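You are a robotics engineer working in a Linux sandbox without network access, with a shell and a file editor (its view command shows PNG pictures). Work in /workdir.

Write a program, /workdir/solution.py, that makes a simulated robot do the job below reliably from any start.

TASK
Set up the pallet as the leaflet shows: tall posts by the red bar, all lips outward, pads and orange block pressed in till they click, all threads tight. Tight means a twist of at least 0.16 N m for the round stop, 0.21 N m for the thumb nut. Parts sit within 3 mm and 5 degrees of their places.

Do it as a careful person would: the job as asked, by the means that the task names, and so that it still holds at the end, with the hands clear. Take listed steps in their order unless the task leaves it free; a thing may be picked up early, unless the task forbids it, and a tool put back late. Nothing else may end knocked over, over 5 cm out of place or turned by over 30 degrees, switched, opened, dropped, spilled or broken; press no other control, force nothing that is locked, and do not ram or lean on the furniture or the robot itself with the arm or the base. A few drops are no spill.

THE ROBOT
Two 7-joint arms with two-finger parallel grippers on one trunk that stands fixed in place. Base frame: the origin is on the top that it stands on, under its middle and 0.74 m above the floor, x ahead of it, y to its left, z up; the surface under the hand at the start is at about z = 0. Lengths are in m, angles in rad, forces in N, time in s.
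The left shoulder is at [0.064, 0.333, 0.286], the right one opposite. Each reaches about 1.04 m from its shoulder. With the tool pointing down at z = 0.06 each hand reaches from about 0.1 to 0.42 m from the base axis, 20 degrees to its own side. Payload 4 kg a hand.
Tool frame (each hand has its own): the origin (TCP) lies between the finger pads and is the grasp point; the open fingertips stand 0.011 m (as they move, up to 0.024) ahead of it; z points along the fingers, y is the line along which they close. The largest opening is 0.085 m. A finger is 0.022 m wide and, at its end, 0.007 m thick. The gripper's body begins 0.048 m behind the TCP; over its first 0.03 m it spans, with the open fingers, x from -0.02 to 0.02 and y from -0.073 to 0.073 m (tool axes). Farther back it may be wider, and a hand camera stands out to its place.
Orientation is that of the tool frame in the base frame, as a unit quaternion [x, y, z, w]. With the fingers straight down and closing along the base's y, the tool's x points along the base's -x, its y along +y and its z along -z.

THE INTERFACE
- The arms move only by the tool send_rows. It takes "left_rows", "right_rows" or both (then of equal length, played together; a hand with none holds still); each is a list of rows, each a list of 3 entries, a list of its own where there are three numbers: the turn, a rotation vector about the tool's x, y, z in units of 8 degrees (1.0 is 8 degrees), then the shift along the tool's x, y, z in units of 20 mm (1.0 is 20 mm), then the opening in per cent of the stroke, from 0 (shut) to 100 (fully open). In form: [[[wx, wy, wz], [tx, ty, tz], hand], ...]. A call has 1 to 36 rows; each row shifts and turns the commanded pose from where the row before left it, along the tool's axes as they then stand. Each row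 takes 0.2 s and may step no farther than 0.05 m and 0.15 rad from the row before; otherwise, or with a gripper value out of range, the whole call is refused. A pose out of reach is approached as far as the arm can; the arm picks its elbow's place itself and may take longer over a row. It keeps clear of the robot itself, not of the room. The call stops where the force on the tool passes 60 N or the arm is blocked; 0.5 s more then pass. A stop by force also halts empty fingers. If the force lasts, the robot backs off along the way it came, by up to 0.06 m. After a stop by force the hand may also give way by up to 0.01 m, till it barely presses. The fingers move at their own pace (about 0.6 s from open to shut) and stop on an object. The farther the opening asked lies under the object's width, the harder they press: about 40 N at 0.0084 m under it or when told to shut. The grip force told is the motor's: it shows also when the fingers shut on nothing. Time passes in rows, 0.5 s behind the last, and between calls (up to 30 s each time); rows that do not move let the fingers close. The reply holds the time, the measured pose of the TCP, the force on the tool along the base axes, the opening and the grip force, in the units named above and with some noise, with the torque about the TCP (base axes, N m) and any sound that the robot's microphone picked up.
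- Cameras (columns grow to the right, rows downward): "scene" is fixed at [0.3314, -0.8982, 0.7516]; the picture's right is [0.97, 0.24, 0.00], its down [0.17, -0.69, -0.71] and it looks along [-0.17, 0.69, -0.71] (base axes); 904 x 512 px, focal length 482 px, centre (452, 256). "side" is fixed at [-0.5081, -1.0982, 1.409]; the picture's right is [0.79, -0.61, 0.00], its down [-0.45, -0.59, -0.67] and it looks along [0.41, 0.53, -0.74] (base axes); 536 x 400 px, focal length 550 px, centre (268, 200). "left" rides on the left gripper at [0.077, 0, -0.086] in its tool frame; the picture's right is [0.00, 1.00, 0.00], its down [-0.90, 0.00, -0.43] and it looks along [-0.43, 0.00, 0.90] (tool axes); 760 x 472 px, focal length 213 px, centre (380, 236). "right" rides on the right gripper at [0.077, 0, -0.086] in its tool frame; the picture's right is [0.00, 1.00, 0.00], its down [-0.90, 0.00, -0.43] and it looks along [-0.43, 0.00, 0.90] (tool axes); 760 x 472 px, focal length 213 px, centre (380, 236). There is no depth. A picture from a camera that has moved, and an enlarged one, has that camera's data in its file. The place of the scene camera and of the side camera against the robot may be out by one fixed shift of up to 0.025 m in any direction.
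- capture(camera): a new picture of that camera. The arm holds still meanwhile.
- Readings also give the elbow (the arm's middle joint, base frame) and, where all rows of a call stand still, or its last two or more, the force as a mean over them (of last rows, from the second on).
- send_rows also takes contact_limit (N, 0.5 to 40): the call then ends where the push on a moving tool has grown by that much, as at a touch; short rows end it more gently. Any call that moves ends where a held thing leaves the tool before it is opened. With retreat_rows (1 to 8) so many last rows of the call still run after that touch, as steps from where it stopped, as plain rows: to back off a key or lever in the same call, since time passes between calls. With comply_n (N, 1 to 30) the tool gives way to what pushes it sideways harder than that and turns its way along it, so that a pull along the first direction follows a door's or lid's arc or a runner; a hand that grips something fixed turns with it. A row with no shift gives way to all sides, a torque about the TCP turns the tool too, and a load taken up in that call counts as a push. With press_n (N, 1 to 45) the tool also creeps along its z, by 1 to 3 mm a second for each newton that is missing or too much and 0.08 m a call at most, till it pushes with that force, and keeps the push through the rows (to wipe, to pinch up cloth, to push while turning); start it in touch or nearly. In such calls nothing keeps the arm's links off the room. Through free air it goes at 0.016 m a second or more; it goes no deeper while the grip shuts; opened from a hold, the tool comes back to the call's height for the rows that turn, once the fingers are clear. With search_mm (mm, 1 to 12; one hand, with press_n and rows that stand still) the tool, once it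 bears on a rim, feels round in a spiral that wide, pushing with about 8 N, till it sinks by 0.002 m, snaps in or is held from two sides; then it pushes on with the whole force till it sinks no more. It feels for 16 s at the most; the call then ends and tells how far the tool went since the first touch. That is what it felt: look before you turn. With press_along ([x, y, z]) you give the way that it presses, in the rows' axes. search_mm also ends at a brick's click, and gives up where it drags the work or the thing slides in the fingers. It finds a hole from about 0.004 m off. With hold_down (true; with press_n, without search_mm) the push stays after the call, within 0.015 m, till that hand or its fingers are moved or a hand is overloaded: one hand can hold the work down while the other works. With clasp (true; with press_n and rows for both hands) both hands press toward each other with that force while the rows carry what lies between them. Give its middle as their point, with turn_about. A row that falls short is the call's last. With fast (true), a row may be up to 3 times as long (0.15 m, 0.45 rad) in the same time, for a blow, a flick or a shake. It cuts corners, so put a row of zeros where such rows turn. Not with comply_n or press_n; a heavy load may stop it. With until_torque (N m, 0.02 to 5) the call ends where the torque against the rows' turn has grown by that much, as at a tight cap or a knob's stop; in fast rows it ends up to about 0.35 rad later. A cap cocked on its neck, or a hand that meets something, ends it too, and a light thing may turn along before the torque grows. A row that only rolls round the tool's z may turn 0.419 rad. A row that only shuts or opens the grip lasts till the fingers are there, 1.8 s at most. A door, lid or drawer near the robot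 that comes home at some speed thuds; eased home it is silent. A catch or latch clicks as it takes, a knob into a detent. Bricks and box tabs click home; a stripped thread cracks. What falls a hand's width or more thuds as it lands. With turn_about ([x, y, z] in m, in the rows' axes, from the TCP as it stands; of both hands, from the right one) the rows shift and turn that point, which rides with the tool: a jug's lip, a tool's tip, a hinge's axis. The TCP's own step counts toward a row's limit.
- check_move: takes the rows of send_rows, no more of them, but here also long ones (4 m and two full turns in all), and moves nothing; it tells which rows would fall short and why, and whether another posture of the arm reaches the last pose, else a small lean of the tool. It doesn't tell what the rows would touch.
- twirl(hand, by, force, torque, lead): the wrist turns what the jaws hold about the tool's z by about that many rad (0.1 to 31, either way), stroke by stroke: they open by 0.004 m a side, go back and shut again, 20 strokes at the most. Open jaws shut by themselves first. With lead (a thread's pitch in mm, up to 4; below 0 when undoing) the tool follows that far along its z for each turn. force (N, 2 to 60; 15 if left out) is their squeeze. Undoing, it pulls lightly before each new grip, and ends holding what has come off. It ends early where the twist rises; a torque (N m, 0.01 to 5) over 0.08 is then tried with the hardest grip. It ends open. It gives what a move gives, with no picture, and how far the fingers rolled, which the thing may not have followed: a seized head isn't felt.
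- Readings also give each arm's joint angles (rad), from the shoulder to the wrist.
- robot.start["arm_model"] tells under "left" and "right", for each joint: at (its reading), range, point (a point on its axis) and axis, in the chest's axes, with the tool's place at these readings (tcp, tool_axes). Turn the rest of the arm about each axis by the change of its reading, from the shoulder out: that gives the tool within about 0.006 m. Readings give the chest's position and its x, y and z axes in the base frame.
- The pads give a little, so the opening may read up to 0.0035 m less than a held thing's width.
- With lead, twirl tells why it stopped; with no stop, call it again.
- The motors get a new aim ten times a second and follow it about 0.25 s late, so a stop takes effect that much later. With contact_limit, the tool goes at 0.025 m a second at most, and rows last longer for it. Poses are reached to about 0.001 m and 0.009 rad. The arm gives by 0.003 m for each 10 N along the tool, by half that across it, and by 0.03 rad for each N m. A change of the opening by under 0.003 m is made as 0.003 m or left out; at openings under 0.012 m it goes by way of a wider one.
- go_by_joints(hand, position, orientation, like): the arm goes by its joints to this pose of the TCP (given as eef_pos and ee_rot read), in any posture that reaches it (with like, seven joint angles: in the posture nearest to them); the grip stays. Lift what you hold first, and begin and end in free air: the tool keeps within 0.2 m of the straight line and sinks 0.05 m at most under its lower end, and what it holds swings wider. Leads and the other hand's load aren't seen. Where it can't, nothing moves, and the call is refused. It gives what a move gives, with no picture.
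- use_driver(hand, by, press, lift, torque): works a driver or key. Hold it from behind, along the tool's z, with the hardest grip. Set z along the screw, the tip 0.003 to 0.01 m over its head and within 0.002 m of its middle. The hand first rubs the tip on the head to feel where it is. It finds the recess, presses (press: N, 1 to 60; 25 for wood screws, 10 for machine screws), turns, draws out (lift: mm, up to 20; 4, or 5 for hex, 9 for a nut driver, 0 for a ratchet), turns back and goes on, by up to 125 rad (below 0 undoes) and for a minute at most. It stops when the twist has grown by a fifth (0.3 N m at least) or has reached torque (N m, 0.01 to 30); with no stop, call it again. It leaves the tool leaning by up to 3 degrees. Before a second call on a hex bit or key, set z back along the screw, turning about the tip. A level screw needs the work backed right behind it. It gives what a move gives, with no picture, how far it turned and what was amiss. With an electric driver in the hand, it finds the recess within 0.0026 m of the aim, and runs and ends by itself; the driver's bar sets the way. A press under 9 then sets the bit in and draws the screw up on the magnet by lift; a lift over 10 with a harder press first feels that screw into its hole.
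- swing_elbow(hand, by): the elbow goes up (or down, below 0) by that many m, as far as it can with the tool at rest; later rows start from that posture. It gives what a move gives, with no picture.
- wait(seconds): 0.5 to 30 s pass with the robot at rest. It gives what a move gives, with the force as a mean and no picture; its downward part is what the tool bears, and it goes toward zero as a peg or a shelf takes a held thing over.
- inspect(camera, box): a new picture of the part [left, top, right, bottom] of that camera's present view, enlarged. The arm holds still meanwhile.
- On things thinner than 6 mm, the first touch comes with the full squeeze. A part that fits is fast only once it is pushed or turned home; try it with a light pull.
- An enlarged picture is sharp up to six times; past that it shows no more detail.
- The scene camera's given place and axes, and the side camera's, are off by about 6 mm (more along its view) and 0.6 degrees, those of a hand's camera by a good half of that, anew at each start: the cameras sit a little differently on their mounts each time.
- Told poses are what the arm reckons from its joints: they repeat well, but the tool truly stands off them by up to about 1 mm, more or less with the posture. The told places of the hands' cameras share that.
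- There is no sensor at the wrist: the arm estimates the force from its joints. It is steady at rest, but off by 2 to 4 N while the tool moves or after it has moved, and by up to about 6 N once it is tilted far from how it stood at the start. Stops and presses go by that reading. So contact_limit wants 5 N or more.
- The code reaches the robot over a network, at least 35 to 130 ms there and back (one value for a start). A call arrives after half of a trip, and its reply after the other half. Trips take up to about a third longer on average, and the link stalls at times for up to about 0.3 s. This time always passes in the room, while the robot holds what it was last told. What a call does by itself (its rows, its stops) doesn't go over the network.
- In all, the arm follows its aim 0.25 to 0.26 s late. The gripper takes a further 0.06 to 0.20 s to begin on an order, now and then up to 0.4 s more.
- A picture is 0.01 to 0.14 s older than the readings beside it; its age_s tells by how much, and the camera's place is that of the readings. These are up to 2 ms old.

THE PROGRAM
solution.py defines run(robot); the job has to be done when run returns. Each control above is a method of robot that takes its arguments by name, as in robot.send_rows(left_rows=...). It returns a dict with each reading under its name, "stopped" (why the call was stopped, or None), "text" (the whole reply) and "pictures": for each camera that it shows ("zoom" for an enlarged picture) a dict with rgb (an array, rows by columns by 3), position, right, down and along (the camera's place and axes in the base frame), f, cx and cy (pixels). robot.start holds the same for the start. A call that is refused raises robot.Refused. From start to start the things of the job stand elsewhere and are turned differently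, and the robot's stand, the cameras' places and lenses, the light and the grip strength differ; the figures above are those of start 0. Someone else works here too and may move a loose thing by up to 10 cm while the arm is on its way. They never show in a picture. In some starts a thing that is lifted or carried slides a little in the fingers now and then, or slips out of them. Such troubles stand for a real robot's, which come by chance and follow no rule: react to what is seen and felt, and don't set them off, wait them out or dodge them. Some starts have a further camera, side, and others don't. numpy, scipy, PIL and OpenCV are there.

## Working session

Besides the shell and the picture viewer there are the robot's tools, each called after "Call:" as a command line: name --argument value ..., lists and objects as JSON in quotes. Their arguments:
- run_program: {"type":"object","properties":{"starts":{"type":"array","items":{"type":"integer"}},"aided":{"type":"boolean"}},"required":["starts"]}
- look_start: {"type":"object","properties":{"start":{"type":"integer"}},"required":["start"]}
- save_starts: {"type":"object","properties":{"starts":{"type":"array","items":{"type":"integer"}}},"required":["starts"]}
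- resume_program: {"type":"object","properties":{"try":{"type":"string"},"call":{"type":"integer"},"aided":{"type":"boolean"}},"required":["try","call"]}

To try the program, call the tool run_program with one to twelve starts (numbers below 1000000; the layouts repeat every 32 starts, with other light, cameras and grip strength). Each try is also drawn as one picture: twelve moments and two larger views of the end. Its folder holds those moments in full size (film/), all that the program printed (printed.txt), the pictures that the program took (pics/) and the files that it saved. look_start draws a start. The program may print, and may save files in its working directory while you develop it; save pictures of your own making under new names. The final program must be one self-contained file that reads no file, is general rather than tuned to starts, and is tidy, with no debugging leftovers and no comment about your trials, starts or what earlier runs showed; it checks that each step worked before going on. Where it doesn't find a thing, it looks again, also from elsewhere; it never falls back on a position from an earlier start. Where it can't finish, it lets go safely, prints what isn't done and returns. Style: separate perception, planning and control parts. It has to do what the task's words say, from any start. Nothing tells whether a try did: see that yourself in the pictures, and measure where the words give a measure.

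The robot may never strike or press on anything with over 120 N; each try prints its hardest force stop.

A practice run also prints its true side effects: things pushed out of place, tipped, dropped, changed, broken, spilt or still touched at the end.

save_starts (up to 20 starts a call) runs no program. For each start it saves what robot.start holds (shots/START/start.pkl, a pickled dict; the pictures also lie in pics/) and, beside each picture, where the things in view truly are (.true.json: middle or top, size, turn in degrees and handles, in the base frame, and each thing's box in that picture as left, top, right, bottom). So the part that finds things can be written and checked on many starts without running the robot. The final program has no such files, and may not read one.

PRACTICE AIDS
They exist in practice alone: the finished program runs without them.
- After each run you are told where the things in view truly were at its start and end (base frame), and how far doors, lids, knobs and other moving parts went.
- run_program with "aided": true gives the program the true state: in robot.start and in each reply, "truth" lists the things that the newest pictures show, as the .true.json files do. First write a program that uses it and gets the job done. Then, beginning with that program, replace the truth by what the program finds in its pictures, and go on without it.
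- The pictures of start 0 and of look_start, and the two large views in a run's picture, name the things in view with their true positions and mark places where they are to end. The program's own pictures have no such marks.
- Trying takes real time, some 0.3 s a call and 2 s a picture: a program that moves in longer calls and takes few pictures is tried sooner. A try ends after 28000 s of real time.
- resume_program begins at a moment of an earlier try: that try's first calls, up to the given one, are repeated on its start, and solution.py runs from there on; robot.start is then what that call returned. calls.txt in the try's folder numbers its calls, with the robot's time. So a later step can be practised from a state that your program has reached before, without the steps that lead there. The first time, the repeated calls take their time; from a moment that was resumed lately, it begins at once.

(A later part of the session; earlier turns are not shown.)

```bash
cd /workdir && cat src/00_base.py src/10_shapes.py src/11_parts.py
```

```text
import functools
import itertools
from dataclasses import dataclass, field, replace

import cv2
import numpy as np
from scipy.spatial import ConvexHull
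from scipy.spatial.transform import Rotation

MM = 1e-3
X, Y, Z = np.eye(3)
SIDES = ("left", "right")


# =============================================================================
# Geometry
# =============================================================================

def unit(v):
    v = np.asarray(v, float)
    return v / np.maximum(np.linalg.norm(v, axis=-1, keepdims=True), 1e-12)


def rot(vector):
    return Rotation.from_rotvec(vector).as_matrix()


def pose(position=(0, 0, 0), axes=np.eye(3)):
    """A rigid transform (or a stack of them) as a 4 x 4 matrix."""
    position, axes = np.asarray(position, float), np.asarray(axes, float)
    T = np.zeros(np.broadcast_shapes(position.shape[:-1], axes.shape[:-2]) + (4, 4))
    T[..., :3, :3], T[..., :3, 3], T[..., 3, 3] = axes, position, 1
    return T


def turn(axis, angle):
    return pose(axes=rot(np.multiply.outer(angle, axis)))


def inverse(T):
    axes = np.swapaxes(T[..., :3, :3], -1, -2)
    return pose(-(axes @ T[..., :3, 3:])[..., 0], axes)


def apply(T, points):
    return points @ np.swapaxes(T[..., :3, :3], -1, -2) + T[..., None, :3, 3]


def shifted(T, by):
    return pose(by) @ T


def angle_between(A, B):
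    trace = np.einsum("...ij,...ij->...", A[..., :3, :3], B[..., :3, :3])
    return np.arccos(np.clip((trace - 1) / 2, -1, 1))


def between(A, B, share):
    """The poses on the straight way from A to B."""
    share = np.asarray(share, float)[..., None]
    return pose(A[:3, 3] + share * (B - A)[:3, 3],
                A[:3, :3] @ rot(share * Rotation.from_matrix(A[:3, :3].T @ B[:3, :3]).as_rotvec()))


def circle(count):
    return np.arange(count) * 2 * np.pi / count


def ramp(values, zero, one):
    return np.clip((values - zero) / (one - zero), 0, 1)


def frame(z, y):
    """Axes with the given z, and with y as near to the given one as can be."""
    z = unit(z)
    x = unit(np.cross(y, z))
    return np.stack(np.broadcast_arrays(x, np.cross(z, x), z), -1)


class Solids:
    """Boxes and cylinders (along their z), for distances and lines of sight."""

    def __init__(self, poses=(), halves=(), rounds=()):
        self.poses = np.array(poses, float).reshape(-1, 4, 4)
        self.halves = np.array(halves, float).reshape(-1, 3)
        self.rounds = np.array(rounds, bool)

    def __len__(self):
        return len(self.halves)

    def __add__(self, other):
        return Solids(np.concatenate([self.poses, other.poses]), np.concatenate([self.halves, other.halves]),
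                      np.concatenate([self.rounds, other.rounds]))

    def __getitem__(self, which):
        return Solids(self.poses[which], self.halves[which], self.rounds[which])

    def moved(self, T):
        return Solids(T @ self.poses, self.halves, self.rounds)

    def grown(self, by):
        return Solids(self.poses, self.halves + by, self.rounds)

    def _local(self, points):
        """Points (n, 3) in the frame of each solid, as (3, solids, n)."""
        back = inverse(self.poses).transpose(1, 0, 2)[:3].astype(np.float32)
        return (back[..., :3].reshape(-1, 3) @ points.T.astype(np.float32)).reshape(3, len(self), -1) + back[..., 3:]

    def distances(self, points):
        """Signed distance from each solid (rows) to each point (columns)."""
        x, y, z = np.abs(self._local(points))
        x[self.rounds] = np.hypot(x[self.rounds], y[self.rounds])
        y[self.rounds] = 0
        for values, half in zip((x, y, z), self.halves.T.astype(np.float32)):
            values -= half[:, None]
        inner = np.minimum(np.maximum(np.maximum(x, y), z), 0)
        return np.sqrt(np.maximum(x, 0) ** 2 + np.maximum(y, 0) ** 2 + np.maximum(z, 0) ** 2) + inner

    def distance(self, points, far=0.06):
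        """Signed distance from each point to the nearest solid, counted up to far."""
        flat = points.reshape(-1, 3)
        result = np.full(len(flat), far)
        for k in range(0, len(flat), 8000):
            chunk = flat[k:k + 8000]
            low, high = chunk.min(0) - far, chunk.max(0) + far
            close = self[((self.poses[:, :3, 3] + self.extents > low) & (self.poses[:, :3, 3] - self.extents < high)).all(1)]
            if len(close):
                result[k:k + 8000] = np.minimum(close.distances(chunk).min(0), far)
        return result.reshape(points.shape[:-1])

    def extents(self):
        return (np.abs(self.poses[:, :3, :3]) @ self.halves[..., None])[..., 0]

    def near(self, centre, radius):
        return self[self.distances(np.reshape(centre, (-1, 3))).min(1) < radius] if len(self) else self

    def hide(self, points, eye):
        """Which of the points cannot be seen from the eye."""
        if not len(self) or not len(points):
            return np.zeros(len(points), bool)
        start = self._local(points)
        way = self._local(eye[None]) - start + np.float32(1e-9)
        half = self.halves.T[..., None].astype(np.float32)
        a, b = (-half - start) / way, (half - start) / way
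        enter, leave = np.minimum(a, b).max(0), np.maximum(a, b).min(0)
        square = way[0] ** 2 + way[1] ** 2
        middle = -(start[0] * way[0] + start[1] * way[1]) / square
        chord = np.sqrt(np.maximum(middle ** 2 - (start[0] ** 2 + start[1] ** 2 - half[0] ** 2) / square, 0))
        enter = np.where(self.rounds[:, None], np.maximum(enter, middle - chord), enter)
        leave = np.where(self.rounds[:, None], np.minimum(leave, middle + chord), leave)
        return (np.maximum(enter, 0) < np.minimum(leave, 1)).any(0)

    def corners(self):
        """For each solid, points whose hull it is."""
        return [apply(T, half * np.concatenate([ring(1, z, 16) if is_round else rectangle(2, 2, z) for z in (-1, 1)]))
                for T, half, is_round in zip(self.poses, self.halves, self.rounds)]

    def skin(self, spacing):
        """Points spread over the surfaces."""
        points = []
        for T, half, is_round in zip(self.poses, self.halves, self.rounds):
            steps = [np.linspace(-1, 1, int(np.ceil(2 * h / spacing)) + 1) for h in half]
            cube = np.stack(np.meshgrid(*steps), -1).reshape(-1, 3)
            cube = cube[np.abs(cube).max(1) > 0.999]
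            if is_round:
                cube[:, :2] = unit(cube[:, :2]) * np.abs(cube[:, :2]).max(1, keepdims=True)
            points.append(apply(T, cube * half))
        points = np.concatenate(points)
        return points[self.distance(points) > -MM]


def joined(solids):
    return sum(solids, Solids())


def box(low, high, scale=MM):
    low, high = np.array(low) * scale, np.array(high) * scale
    return Solids([pose((low + high) / 2)], [np.abs(high - low) / 2], [False])


def beam(a, b, across, half_width, half_depth, is_round=False, scale=MM):
    """A box from a to b whose width lies across."""
    a, b = np.array(a) * scale, np.array(b) * scale
    return Solids([pose((a + b) / 2, frame(b - a, across))],
                  [[half_depth * scale, half_width * scale, np.linalg.norm(b - a) / 2]], [is_round])


def rod(a, b, radius, scale=MM):
    return beam(a, b, np.eye(3)[np.abs(np.subtract(b, a)).argmin()], radius, radius, True, scale)


def ring(radius, z, count=32, at=(0, 0)):
    angle = circle(count)
    return np.stack([at[0] + radius * np.cos(angle), at[1] + radius * np.sin(angle), np.full(count, float(z))], 1)


def rectangle(length, width, z, at=(0, 0), corner=0):
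    """Corners in anticlockwise order, rounded off if asked."""
    points = []
    for k, sign in enumerate(np.array([(1, 1), (-1, 1), (-1, -1), (1, -1)])):
        for angle in (k + np.linspace(0, 1, 5 if corner else 1)) * np.pi / 2:
            xy = at + sign * (np.array([length, width]) / 2 - corner) + corner * np.array([np.cos(angle), np.sin(angle)])
            points.append([*xy, z])
    return np.array(points, float)


# =============================================================================
# What the things look like (drawn in mm)
# =============================================================================

SMOOTH, CREASE, RIM = 0, 1, 2


def loft(*rings):
    """The edges of a skin over anticlockwise rings: ends, the two faces' normals and the sort."""
    here = np.array(rings, float)
    ahead = np.roll(here, -1, 1)
    sides = unit(np.cross(ahead[1:] - here[:-1], here[1:] - ahead[:-1]))
    cap = np.broadcast_to(unit(np.cross(here[0], ahead[0]).sum(0)), (1,) + here.shape[1:])
    faces = np.concatenate([-cap, sides, cap])
    edges = np.concatenate([np.concatenate([here, ahead, faces[:-1], faces[1:]], 2).reshape(-1, 12),
                            np.concatenate([here[:-1], here[1:], np.roll(sides, 1, 1), sides], 2).reshape(-1, 12)])
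    bend = (edges[:, 6:9] * edges[:, 9:12]).sum(1)
    return np.column_stack([edges, np.where(bend < 0.6, CREASE, SMOOTH)])


def lathe(*profile, at=(0, 0)):
    return loft(*[ring(radius, z, at=at) for radius, z in profile])


def rim(loop):
    """The edge of a hole or a dark mark that is seen with its loop running anticlockwise."""
    ahead = np.roll(loop, -1, 0)
    normal = np.broadcast_to(unit(np.cross(loop, ahead).sum(0)), loop.shape)
    return np.column_stack([loop, ahead, normal, normal, np.full(len(loop), RIM)])


class Shape:
    """A thing's colour, its solids, and points along its edges."""

    def __init__(self, colour, solids, edges, spacing=1.5, folds=1, flips=False, unseen=Solids()):
        """folds: how often it looks the same in a turn about z (0: always); flips: also upside down."""
        self.colour, self.solids, self.folds, self.flips = colour, solids, folds, flips
        self.bulk = solids + unseen
        edges = np.concatenate(edges)
        length = np.linalg.norm(edges[:, 3:6] - edges[:, :3], axis=1)
        counts = np.maximum(np.round(length / spacing), 1).astype(int)
        share = np.concatenate([(np.arange(n) + 0.5) / n for n in counts])[:, None]
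        self.corners = edges[ConvexHull(edges[:, :3]).vertices, :3] * MM
        self.stretch = np.repeat(length / counts / spacing, counts)
        edges = np.repeat(edges, counts, 0)
        self.points = (edges[:, :3] * (1 - share) + edges[:, 3:6] * share) * MM
        self.tangents = unit(edges[:, 3:6] - edges[:, :3])
        self.faces = edges[:, 6:12].reshape(-1, 2, 3)
        self.sorts = edges[:, 12].astype(int)
        self.outward = np.where(self.sorts[:, None] == RIM, np.cross(self.faces[:, 0], self.tangents),
                                unit(self.faces.sum(1)))
        self.middle = (self.corners.min(0) + self.corners.max(0)) / 2
        self.radius = np.linalg.norm(self.corners - self.middle, axis=1).max()

    def twins(self, count=24):
        """The turns that leave the shape as it is."""
        count = self.folds or count
        turns = turn(Z, circle(count))
        return np.concatenate([turns, turns @ turn(X, np.pi)]) if self.flips else turns

    def twin_near(self, T, other):
        """The same placing of the shape as T, with its axes as near as can be to those of the other."""
        twins = T @ self.twins(360)
        return twins[angle_between(twins, other).argmin()]

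    def difference(self, T, other):
        """How far apart two placings are, and by what angle."""
        return (np.linalg.norm(apply(T, self.middle[None]) - apply(other, self.middle[None])),
                angle_between(T @ self.twins(72), other).min())


def deck_shape():
    angle = np.linspace(-np.pi / 2, np.pi / 2, 13)
    outline = np.vstack([np.column_stack([65 + 85 * np.cos(angle), 85 * np.sin(angle)]), [(-150, 85), (-150, -85)]])
    edges = [loft(*[np.column_stack([outline, np.full(len(outline), z)]) for z in (-14, 0)]),
             rim(rectangle(24.4, 10.4, 0, (-8, 0)))]
    edges += [rim(rectangle(20.4, 20.4, 0, (x, y))) for x in (-68, 52) for y in (-56, 56)]
    plate = box((-150, -85, -14), (65, 85, 0)) + rod((65, 0, -14), (65, 0, 0), 84.5)
    studs = rod((-128, 28, 0), (-128, 28, 32), 3) + rod((-128, -28, 0), (-128, -28, 32), 3) + rod((112, 0, 0), (112, 0, 16), 4)
    return Shape("cream", plate, edges, 2.5, unseen=studs + box((-135, -70, -26), (100, 70, -10)))


def post_shape(height):
    profile = np.array([(-19, 0), (19, 0), (19, height + 20), (14, height + 20), (9, height + 13.5), (9, height),
                        (-19, height)])
    edges = [loft(*[np.column_stack([np.full(len(profile), x), profile]) for x in (-17, 17)]),
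             loft(rectangle(16.6, 16.6, -12), rectangle(20, 20, -10.3), rectangle(20, 20, 0)),
             rim(ring(4.2, height, 16, (0, -3)))]
    solids = (box((-17, -19, 0), (17, 19, height)) + box((-17, 9, height - 2), (17, 19, height + 14))
              + box((-17, 14, height), (17, 19, height + 20)) + box((-9.5, -9.5, -12), (9.5, 9.5, 2)))
    return Shape("cream", solids, edges)


def pad_shape():
    edges = [lathe((3, -8), (4, -7), (4, 0), (9, 0), (9, 9), (8, 10))]
    return Shape("blue", rod((0, 0, 0), (0, 0, 10), 9) + rod((0, 0, -8), (0, 0, 2), 4), edges, 1, folds=0)


def block_shape():
    edges = [loft(rectangle(38, 22, 0, corner=0.5), rectangle(40, 24, 1, corner=1.5),
                  rectangle(40, 24, 11, corner=1.5), rectangle(38, 22, 12, corner=0.5)),
             loft(rectangle(24, 10, -8), rectangle(24, 10, 0)), rim(ring(6.6, 12, 24))]
    return Shape("orange", box((-20, -12, 0), (20, 12, 12)) + box((-12, -5, -8), (12, 5, 2)), edges, folds=2)


def bar_shape():
    edges = [loft(rectangle(24, 100, -10, corner=4), rectangle(24, 100, 10, corner=4))]
    edges += [rim(ring(3.6, 10 * up, 16, (0, y))[::up]) for up in (1, -1) for y in (28, -28)]
    return Shape("red", box((-12, -49.5, -10), (12, 49.5, 10)), edges, folds=2, flips=True)


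def stop_shape():
    edges = [lathe((17.5, 0), (17.5, 57.7), (15.2, 60)), rim(ring(4.3, 0, 16)[::-1]), rim(ring(5, 60, 16))]
    return Shape("cream", rod((0, 0, 0), (0, 0, 60), 17.5), edges, folds=0)


def nut_shape():
    lobes = 13 + 0.9 * np.cos(np.arange(48) * np.pi / 3)
    edges = [loft(ring(lobes, 5, 48), ring(lobes, 17, 48)), lathe((7, 0), (7, 5)),
             rim(ring(3.3, 17, 16)), rim(ring(3.3, 0, 16)[::-1])]
    return Shape("black", rod((0, 0, 5), (0, 0, 17), 13.2) + rod((0, 0, 0), (0, 0, 7), 7), edges, folds=8)


def tray_shape(length, width, height):
    edges = [loft(rectangle(length, width, 0, corner=8), rectangle(length, width, height, corner=8))]
    return Shape("slate", box((-length / 2, -width / 2, 0), (length / 2, width / 2, height)), edges, 3,
                 folds=4 if length == width else 2)


def leaflet_shape():
    """A card on an easel, leaning back along y."""
    lean = pose((0, -96, 2), rot(X * np.radians(60)))
    edges = [loft(*[apply(lean, rectangle(420, 300, z, (0, 150))) for z in (-2, 1)])]
    card = box((-210, 0, -3), (210, 300, 1)).moved(pose(lean[:3, 3] * MM, lean[:3, :3]))
    prop = beam((0, 35, 0), (0, 35, 110), X, 130, 62) + beam((0, 70, 0), (0, 20, 200), X, 130, 28)
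    return Shape("cream", card, edges, 5, unseen=prop + box((-210, -96, 0), (210, 96, 3)))


# The bench's top, and what stands about it: x points to its back, y along it to the wall.
BENCH = np.array([0.425, 0.65])
BINS = box((248, -530, 310), (430, -390, 416)) + box((248, 390, 310), (430, 530, 416))
NEXT_BENCH = box((-425, -1300, -30), (425, -690, 0))
ROOM = (box((410, -1500, -100), (900, 1500, 1500)) + box((-1500, 670, -100), (900, 1200, 1500)) + BINS
        + box((-425, -1500, -100), (425, -720, 110)) + box((100, -1500, 0), (425, -850, 300)))

DECK, DECK_TOP = deck_shape(), 26 * MM
LEAFLET = leaflet_shape()
TRAYS = {"pad board": tray_shape(210, 180, 14), "post holder": tray_shape(170, 170, 18)}
SHAPES = {"block": block_shape(), "bar": bar_shape(), "nut": nut_shape(), "stop": stop_shape(),
          "tall post": post_shape(52), "short post": post_shape(30), "pad": pad_shape()}
```

```bash
cd /workdir && cat src/20_kin.py src/21_body.py src/30_view.py src/31_locate.py
```

```text
# =============================================================================
# The robot's body
# =============================================================================

class Kinematics:
    """Forward and inverse kinematics of one arm, on stacks of postures."""

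    def __init__(self, model, chest):
        self.limits = np.array(model["range"])
        points, axes = np.array(model["point"]) + chest, unit(model["axis"])
        self._set(points, axes, pose(np.array(model["tcp"]) + chest, self._square(model["tool_axes"])))
        links = self.links(-np.array([model["at"]]))[0]
        self._set(np.einsum("kij,kj->ki", links[:, :3, :3], points) + links[:, :3, 3],
                  np.einsum("kij,kj->ki", links[:, :3, :3], axes), links[6] @ self.tool)
        self.shoulder = np.array([*self.points[0, :2], self.points[1, 2]])
        self.upper = self.points[3, 2] - self.points[1, 2]
        self.fore = self.points[5, 2] - self.points[3, 2]
        self.hand = self.tool[2, 3] - self.points[5, 2]

    @staticmethod
    def _square(tool_axes):
        return frame(tool_axes[2], tool_axes[1])

    def _set(self, points, axes, tool):
        self.points, self.axes, self.tool = points, axes, tool
        self.cross = np.cross(axes[:, None], -np.eye(3))

    def links(self, q):
        """How each of the seven links is moved from the upright zero posture."""
        s, c = np.sin(q)[..., None, None], np.cos(q)[..., None, None]
        R = np.eye(3) + s * self.cross + (1 - c) * (self.cross @ self.cross)
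        T = pose(self.points - (R @ self.points[..., None])[..., 0], R)
        for k in range(1, 7):
            T[:, k] = T[:, k - 1] @ T[:, k]
        return T

    def forward(self, q):
        return self.links(q)[:, 6] @ self.tool

    def joints(self, q):
        """The places of the joints and the pose of the tool."""
        T = self.links(q)
        return (T[..., :3, :3] @ self.points[..., None])[..., 0] + T[..., :3, 3], T[:, 6] @ self.tool

    def follow(self, q, target, rounds=5):
        """The postures nearest to q that put the tool at target, and which of them do."""
        q = q.copy()
        for k in range(rounds + 1):
            T = self.links(q)
            tool = T[:, 6] @ self.tool
            error = np.concatenate([target[:, :3, 3] - tool[:, :3, 3],
                                    0.5 * np.cross(tool[:, :3, :3], target[:, :3, :3], axis=1).sum(2)], 1)
            if k == rounds:
                break
            axes = (T[..., :3, :3] @ self.axes[..., None])[..., 0]
            points = (T[..., :3, :3] @ self.points[..., None])[..., 0] + T[..., :3, 3]
            J = np.concatenate([np.cross(axes, tool[:, None, :3, 3] - points), axes], 2)
            step = (J @ np.linalg.solve(np.swapaxes(J, 1, 2) @ J + 1e-5 * np.eye(6), error[..., None]))[..., 0]
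            q += step / np.maximum(1, np.abs(step).max(1, keepdims=True) / 0.4)
        return q, (self.play(q) > 0.04) & (np.abs(error).max(1) < 5e-4) & (angle_between(tool, target) < 0.1)

    def play(self, q):
        """How far the postures keep from the joints' ends, and from a straight elbow."""
        return np.minimum(np.minimum(q - self.limits[:, 0], self.limits[:, 1] - q).min(1), q[:, 3] - 0.15)

    def guess(self, target, swivel):
        """Postures for tool poses, good to a centimetre; swivel swings the elbow away from its highest place."""
        wrist = target[:, :3, 3] - self.hand * target[:, :3, 2] - self.shoulder
        span = np.linalg.norm(wrist, axis=1, keepdims=True)
        line = wrist / span
        along = (self.upper ** 2 - self.fore ** 2 + span ** 2) / (2 * span)
        side = unit(np.cross(Z, line))
        out = np.cos(swivel) * np.cross(line, side) + np.sin(swivel) * side
        elbow = along * line + np.sqrt(np.maximum(self.upper ** 2 - along ** 2, 1e-4)) * out
        q = np.zeros((len(target), 7))
        back = np.tile(np.eye(3), (len(target), 1, 1))
        for k, way in ((0, unit(elbow)), (2, unit(wrist - elbow)), (4, target[:, :3, 2])):
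            way = (back @ way[..., None])[..., 0]
            lean = np.cross(self.axes[k + 1], Z)
            q[:, k] = np.arctan2(np.cross(lean, way) @ self.axes[k], way @ lean)
            q[:, k + 1] = np.arccos(np.clip(way[:, 2], -1, 1))
            back = rot(-q[:, k + 1, None] * self.axes[k + 1]) @ rot(-q[:, k, None] * self.axes[k]) @ back
        roll = (back @ target[:, :3, :1])[..., 0]
        q[:, 6] = np.arctan2(np.cross(self.tool[:3, 0], roll) @ self.axes[6], roll @ self.tool[:3, 0])
        leans_back = np.abs(q[:, 2]) > np.pi / 2
        q[leans_back, :3] = (q[leans_back, :3] * (1, -1, 1) + (0, np.pi, 0)) % (2 * np.pi) - np.pi
        return q


STROKE = 0.085
CAMERA = pose((0.0768, 0, -0.0862), frame((-0.4305, 0, 0.9026), (-0.9026, 0, -0.4305)))


def fingertip(gap):
    """How far the fingertips stand ahead of the TCP."""
    return np.sqrt(0.0575 ** 2 - (gap / 2 - 0.0057) ** 2) - 0.033


def fingers(gap):
    g, tip = gap / 2 / MM, fingertip(gap) / MM
    knuckle = (0, 61, -62 - 0.6 * g)
    one = (box((-11, g, tip - 38), (11, g + 7.5, tip)) + box((-9, g + 7, tip - 45), (9, g + 13.5, tip - 6))
           + beam((0, g + 11, tip - 22), (0, g + 26, tip - 54), X, 13, 6)
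           + beam((0, g + 25.5, tip - 45), knuckle, X, 14, 8)
           + beam((0, g + 7.5, tip - 39), (0, 13.2, -77.5), X, 19.5, 6))
    return one + one.moved(turn(Z, np.pi))


PALM = box((-13, -25, -62), (13, 25, -49)) + box((-18, -42, -100), (18, 42, -62))
WRIST = (rod((0, 0, -225), (0, 0, -100), 39) + box((-55, -20, -121), (-30, 20, -81))
         + beam((35, 0, -122), (70, 0, -106), Y, 6, 6) + beam((67, 0, -105), (95, 0, -92), Y, 17, 12)
         + box((30, -46, -165), (83, 46, -140)))


def hand(gap):
    return fingers(gap) + PALM + WRIST


@functools.cache
def hand_skin(gap_mm, spacing):
    """Points over the hand, closer together on the fingers."""
    return np.concatenate([fingers(gap_mm * MM)[[0, 1, 5, 6]].skin(spacing),
                           (fingers(gap_mm * MM)[[2, 3, 4, 7, 8, 9]] + (PALM + WRIST).grown(3 * MM)).skin(2.2 * spacing)])


@dataclass(eq=False)
class Arm:
    """The state of one arm, as last read."""
    side: str
    kinematics: Kinematics
    q: np.ndarray = None
    tool: np.ndarray = None
    gap: float = STROKE
    force: np.ndarray = None

    def links(self):
        (_, shoulder, _, elbow, _, wrist, _), tool = (stack[0] for stack in self.kinematics.joints(self.q[None]))
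        return (rod(shoulder, elbow, 0.055, 1) + rod(elbow, wrist, 0.05, 1)
                + rod(wrist, apply(tool, -0.22 * Z[None])[0], 0.048, 1))

    def bulk(self):
        """The arm as an obstacle."""
        joints = self.kinematics.joints(self.q[None])[0][0, [3, 5]]
        return (self.links() + joined(rod(joint - 0.055 * Z, joint + 0.055 * Z, 0.06, 1) for joint in joints)
                + box((-55, -76, -225), (98, 76, 25)).moved(self.tool))


def trunk_solids(shoulders):
    """What stands fixed: the camera mast between the arms, and each arm's foot."""
    solids = (rod((0, 0, 0), (0, 0, 100), 44) + box((-112, -30, 88), (80, 30, 128))
              + rod((0, 0, 120), (-168, 0, 745), 20) + box((-190, -90, 740), (-65, 90, 915)))
    for shoulder in shoulders:
        foot = rod((0, 0, 0), (0, 0, 290), 49) + box((-62, -28, 0), (0, 28, 125))
        solids += foot.moved(pose(shoulder * (1, 1, 0)))
    return solids


# =============================================================================
# Perception
# =============================================================================

class View:
    """One picture with its camera. mount is the shared correction of the camera's told pose."""

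    def __init__(self, picture, mount, screens=Solids()):
        self.rgb, self.mount, self.screens = picture["rgb"], mount, screens
        self.told = pose(picture["position"], frame(picture["along"], picture["down"]))
        self.f, self.centre = picture["f"], np.array([picture["cx"], picture["cy"]]) - 0.5
        self.size = np.array(self.rgb.shape[1::-1])

    @property
    def pose(self):
        return self.told @ self.mount.error

    @property
    def eye(self):
        return self.pose[:3, 3]

    def project(self, points):
        local = (points - self.eye) @ self.pose[:3, :3]
        return self.centre + self.f * local[..., :2] / np.maximum(local[..., 2:], 1e-3), local[..., 2]

    def rays(self, pixels):
        flat = (np.asarray(pixels, float) - self.centre) / self.f
        return unit(np.concatenate([flat, np.ones(flat.shape[:-1] + (1,))], -1)) @ self.pose[:3, :3].T

    def at_height(self, pixels, z):
        rays = self.rays(pixels)
        return self.eye + rays * (z - self.eye[2]) / np.minimum(rays[..., 2:], -1e-3)

    def inside(self, pixels, border=2):
        return ((pixels > border) & (pixels < self.size - 1 - border)).all(-1)

    def sees(self, points, border=2):
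        pixels, depth = self.project(points)
        return self.inside(pixels, border) & (depth > 0.02) & ~self.screens.hide(points, self.eye)

    @staticmethod
    def sample(image, pixels):
        flat = np.clip(pixels, -9, 9999).astype(np.float32).reshape(-1, 2)
        padded = np.resize(flat, (len(flat) // 1024 + 1, 1024, 2))
        values = cv2.remap(image, padded, None, cv2.INTER_LINEAR, borderMode=cv2.BORDER_REPLICATE)
        return values.reshape((-1,) + image.shape[2:])[:len(flat)].reshape(pixels.shape[:-1] + image.shape[2:])

    @functools.lru_cache(maxsize=32)
    def blurred(self, sigma):
        return cv2.GaussianBlur(self.rgb.astype(np.float32), (0, 0), sigma)

    def tint(self):
        """Greenness, warmth and brightness of each pixel against those of the bench."""
        r, g, b = np.moveaxis(np.log(self.blurred(1) + 4), -1, 0)
        tint = np.stack([g - (r + b) / 2, r - b, (r + g + b) / 3], -1)
        coarse = tint[::4, ::4]
        green = coarse[(coarse[..., 0] > 0.16) & (np.abs(coarse[..., 1]) < 0.4) & (coarse[..., 2] > 3.6)]
        if len(green) > 0.12 * coarse[..., 0].size:
            self.mount.bench = np.median(green, 0)
        return tint - self.mount.bench.astype(np.float32)

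    @functools.lru_cache(maxsize=96)
    def mask(self, colour):
        """How much each pixel is of that colour, from 0 to 1."""
        green, warm, light = np.moveaxis(self.tint(), -1, 0)
        if colour == "bench":
            return ramp(green, -0.13, -0.07) * ramp(np.abs(warm), 0.25, 0.15)
        if colour == "blue":
            return ramp(warm, -0.3, -0.6)
        if colour in ("red", "orange"):
            redness = ramp((green + 0.19) / np.maximum(warm - 0.2, 0.1), -0.15, -0.3)
            return ramp(warm, 0.45, 0.8) * (redness if colour == "red" else 1 - redness)
        grey = ramp(green, -0.07, -0.13) * ramp(green, -0.36, -0.28) * ramp(warm, 0.5, 0.36)
        if colour == "cream":
            return grey * ramp(warm, 0.07, 0.13) * ramp(light, -0.95, -0.65)
        if colour == "black":
            return grey * ramp(warm, 0.04, 0.11) * ramp(light, -0.2, -0.45)
        return grey * ramp(warm, 0.11, 0.05) * ramp(warm, -0.3, -0.18) * ramp(light, 0.35, 0.15)

    def cover(self, solids):
        """The pixels that the solids take up."""
        image = np.zeros(self.rgb.shape[:2], np.uint8)
        for corners in solids.corners():
            depth = self.project(corners)[1] - 0.01
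            front, back = depth > 0, depth <= 0
            if front.any():
                share = (depth[front, None] / (depth[front, None] - depth[back]))[..., None]
                cut = (corners[front, None] * (1 - share) + corners[back] * share).reshape(-1, 3)
                pixels = self.project(np.concatenate([corners[front], cut]))[0]
                cv2.fillConvexPoly(image, cv2.convexHull(np.round(pixels).astype(np.int32)), 1)
        return image > 0


@dataclass
class Mount:
    """What is learnt about a camera: how it truly sits, and how the bench's green looks to it."""
    error: np.ndarray = field(default_factory=lambda: np.eye(4))
    bench: np.ndarray = field(default_factory=lambda: np.array([0.21, -0.06, 4.55]))


@dataclass
class Edges:
    """Edge points of a shape, and where a picture shows them."""
    view: View
    points: np.ndarray
    pixels: np.ndarray
    normals: np.ndarray
    weights: np.ndarray
    stretch: np.ndarray
    outline: np.ndarray

    def misfit(self, T):
        """How far each point is off across its edge (m), and how a twist in the camera's frame moves it."""
        local = apply(inverse(self.view.pose) @ T, self.points)
        flat = local[:, :2] / local[:, 2:]
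        off = (((self.pixels - self.view.centre) / self.view.f - flat) * self.normals).sum(1) * local[:, 2]
        slope = np.column_stack([self.normals, -(self.normals * flat).sum(1)])
        return off, np.column_stack([slope, np.cross(local, slope)])


def find_edges(shape, T, view, reach, others=Solids()):
    """Looks up to reach (m) to both sides of each visible edge point for that edge in the picture."""
    eye = apply(inverse(T), view.eye[None])[0]
    facing = np.einsum("nkj,nj->nk", shape.faces, unit(eye - shape.points))
    outline = facing[:, 0] * facing[:, 1] < 0
    is_rim = shape.sorts == RIM
    inner = (shape.sorts == CREASE) & (facing.min(1) > 0.12) & (reach < 2.1 * MM)
    use = np.flatnonzero(outline | inner | is_rim & (facing[:, 0] > 0.25))
    use = use[~shape.solids.grown(-0.5 * MM).hide(shape.points[use], eye)]
    points = apply(T, shape.points[use])
    seen = view.sees(points) & ~others.hide(points, view.eye)
    use, points = use[seen], points[seen]
    if not len(use):
        return Edges(view, points, *np.zeros((2, 0, 2)), *np.zeros((2, 0)), np.zeros(0, bool))
    pixels, depth = view.project(points)
    along = unit(view.project(points + 1e-4 * shape.tangents[use] @ T[:3, :3].T)[0] - pixels)
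    normals = along[:, ::-1] * [1, -1]
    outward = view.project(points + 1e-4 * shape.outward[use] @ T[:3, :3].T)[0] - pixels
    normals *= np.where((normals * outward).sum(1) < 0, -1, 1)[:, None]

    span = max(reach * view.f / np.median(depth), 2.5)
    step = max(span / 12, 0.7)
    offsets = np.arange(-int(span / step) - 2, int(span / step) + 3) * step
    lines = pixels[:, None] + offsets[:, None] * normals[:, None]
    image = view.blurred(1 if step < 1.6 else 2)
    profile = sum(view.sample(image, lines + k * max(step, 1.5) * along[:, None]) for k in (-1, 0, 1)) / 3
    change = profile[:, 2:] - profile[:, :-2]
    slope = np.linalg.norm(change, axis=2)
    contrast = slope[:, 1:-1] / (profile[:, 2:-2].mean(2) + 25) / min(step, 1.5)
    peak = (slope[:, 1:-1] >= slope[:, :-2]) & (slope[:, 1:-1] > slope[:, 2:])
    own, beyond = (view.sample(view.mask(shape.colour), lines[:, 2:-2] + k * max(2.2, step) * normals[:, None])
                   for k in (-1, 1))
    likely = np.where(outline[use, None], (0.05 + 0.95 * own) * (1 - 0.65 * beyond), 0.5 * own * beyond)
    likely = np.where(is_rim[use, None], (0.05 + 0.95 * own) * (change[:, 1:-1].sum(2) < 0), likely)
    worth = peak * likely * ramp(contrast, 0.02, 0.06) * (0.5 + np.minimum(contrast, 0.5))
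    best = (worth * np.exp(-(offsets[2:-2] / span) ** 2)).argmax(1)
    rows = np.arange(len(use))
    left, top, right = (slope[rows, best + k] for k in range(3))
    offset = offsets[best + 2] + step * np.clip(0.5 * (right - left) / (2 * top - left - right + 1e-6), -0.5, 0.5)
    return Edges(view, shape.points[use], pixels + offset[:, None] * normals, normals, worth[rows, best],
                 shape.stretch[use], outline[use] | is_rim[use])


def twist_map(T):
    """Carries a twist (shift, turn) from the frame T into the frame that T is given in."""
    M = np.zeros((6, 6))
    M[:3, :3] = M[3:, 3:] = T[:3, :3]
    M[:3, 3:] = np.cross(T[:3, 3], T[:3, :3], axis=0)
    return M


def twisted(T, twist):
    return T @ pose(twist[:3], rot(twist[3:]))


def twist_between(A, B):
    D = inverse(A) @ B
    return np.concatenate([D[:3, 3], Rotation.from_matrix(D[:3, :3]).as_rotvec()])


def robust(off, scale):
    return np.maximum(1 - (off / scale) ** 2, 0) ** 2


FREE = (0.02, 0.02, 0.02, 0.5, 0.5, 0.5)
LEVEL = (0.02, 0.02, 0.02, 1e-5, 1e-5, 0.5)
EDGE_NOISE = 0.5 * MM


def fit(shape, T, views, reaches=(4, 3, 2, 1.2, 0.7), slack=FREE, axes=np.eye(3), others=Solids()):
    """Moves the shape from T onto its edges in the views; slack is how freely, along and about the axes."""
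    start = pose(T[:3, 3], axes)
    hold = inverse(start) @ T
    pivot, stiffness = start, np.diag(1 / np.array(slack) ** 2)
    for reach in np.array(reaches) * MM:
        found = [find_edges(shape, pivot @ hold, view, reach, others) for view in views]
        for scale in (1.6, 1.1):
            H, g = stiffness.copy(), -stiffness @ twist_between(start, pivot)
            for edges in found:
                off, J = edges.misfit(pivot @ hold)
                J = J @ twist_map(inverse(edges.view.pose) @ pivot)
                weight = edges.weights * edges.stretch * robust(off, scale * reach) / EDGE_NOISE ** 2
                H += J.T @ (J * weight[:, None])
                g += J.T @ (weight * off)
            pivot = twisted(pivot, np.linalg.solve(H, g))
    return pivot @ hold


def calibrate(shape, T, views, reaches=(5, 4, 3, 2, 1.2, 0.8)):
    """Fits a level thing and, with it, the way the cameras sit on their mounts."""
    mounts = list({id(view.mount): view.mount for view in views}.values())
    slack = np.concatenate([LEVEL] + [(4 * MM,) * 3 + (0.007,) * 3] * len(mounts))
    for reach in np.array(reaches) * MM:
        found = [find_edges(shape, T, view, reach) for view in views]
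        for scale in (1.6, 1.1):
            H, g = np.diag(1 / slack ** 2), np.zeros(len(slack))
            for k, mount in enumerate(mounts, 1):
                g[6 * k:6 * k + 6] = -twist_between(np.eye(4), mount.error) / slack[-6:] ** 2
                for edges in (e for e in found if e.view.mount is mount):
                    off, own = edges.misfit(T)
                    J = np.zeros((len(off), len(slack)))
                    J[:, :6], J[:, 6 * k:6 * k + 6] = own @ twist_map(inverse(edges.view.pose) @ T), -own
                    weight = edges.weights * robust(off, scale * max(reach, 1.5 * MM)) / (4 * EDGE_NOISE) ** 2
                    H += J.T @ (J * weight[:, None])
                    g += J.T @ (weight * off)
            step = np.linalg.solve(H, g).reshape(-1, 6)
            T = twisted(T, step[0])
            for mount, twist in zip(mounts, step[1:]):
                mount.error = twisted(mount.error, twist)
    return T


class Patch:
    """A small picture, aimed straight at a place, of how well each pixel speaks for a colour."""

    def __init__(self, view, shape, place, play, alike, cells=14):
        self.eye, self.cell = view.eye, shape.radius / cells
        self.axes = frame(place - view.eye, view.pose[:3, 1])
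        self.range = np.linalg.norm(place - view.eye)
        self.half, self.margin = cells + 3, int(play / self.cell) + 2
        steps = (np.arange(2 * (2 * (self.half + self.margin) + 1)) / 2 - self.half - self.margin - 0.25) * self.cell
        points = place + steps[None, :, None] * self.axes[:, 0] + steps[:, None, None] * self.axes[:, 1]
        pixels = view.project(points)[0]
        evidence = 2 * view.sample(view.mask(shape.colour), pixels) - 1
        flat = points.reshape(-1, 3)
        evidence[alike.hide(self.eye + 4 * (flat - self.eye), self.eye).reshape(evidence.shape) & (evidence > 0)] = 0
        evidence[~view.sees(flat).reshape(evidence.shape)] = 0
        self.evidence = cv2.resize(evidence, None, fx=0.5, fy=0.5, interpolation=cv2.INTER_AREA)

    def flat(self, points):
        local = (points - self.eye) @ self.axes
        return local[..., :2] / local[..., 2:] * self.range / self.cell

    def scores(self, hulls, shifts):
        """The evidence within the outline of the hulls, for each of the shifts of flat()."""
        stencil = np.zeros((2 * self.half + 1,) * 2, np.uint8)
        for hull in hulls:
            outline = cv2.convexHull(np.round((self.flat(hull) + self.half) * 16).astype(np.int32))
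            cv2.fillConvexPoly(stencil, outline, 1, shift=4)
        sums = cv2.matchTemplate(self.evidence, stencil.astype(np.float32), cv2.TM_CCORR)
        cell = np.clip(np.round(shifts).astype(int) + self.margin, 0, 2 * self.margin)
        return sums[cell[:, 1], cell[:, 0]] * self.cell ** 2


def likely_poses(shape, views, place, orientations, play, alike, count):
    """The poses near a place, among the given orientations, whose outlines take in most of the colour."""
    patches = [Patch(view, shape, place, 1.6 * play, alike) for view in views]
    steps = np.linspace(-play, play, 2 * min(int(play / patches[0].cell), 7) + 1)
    places = place + np.stack(np.meshgrid(steps, steps, steps), -1).reshape(-1, 3)
    shifts = [patch.flat(places) for patch in patches]
    hulls = [corners - shape.middle for corners in shape.solids.grown(-0.4 * patches[0].cell).corners()]
    found = []
    for R in orientations:
        turned = [hull @ R.T + place for hull in hulls]
        total = sum(patch.scores(turned, shift) for patch, shift in zip(patches, shifts))
        total[places[:, 2] + ((shape.corners - shape.middle) @ R[2]).min() < -2.5 * MM] = -1
        best = total.argmax()
        found.append((total[best], pose(places[best] - R @ shape.middle, R)))
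    poses = []
    for _, T in sorted(found, key=lambda item: -item[0]):
        if all(shape.difference(T, other)[1] > 0.45 for other in poses):
            poses.append(T)
        if len(poses) == count:
            break
    return poses


def agreement(shape, T, views, others=Solids()):
    """The share of a shape's visible edges that the views show where they should be."""
    shown = total = 0
    for view in views:
        grain = max(0.6 * MM, 1.2 * np.linalg.norm(T[:3, 3] - view.eye) / view.f)
        edges = find_edges(shape, T, view, min(1.5 * grain, 2 * MM), others)
        weight = edges.stretch * np.where(edges.outline, 1, 0.4)
        shown += (weight * ramp(edges.weights, 0.02, 0.15) * robust(edges.misfit(T)[0], 2 * grain)).sum()
        total += weight.sum()
    return shown / (total + 5)
```

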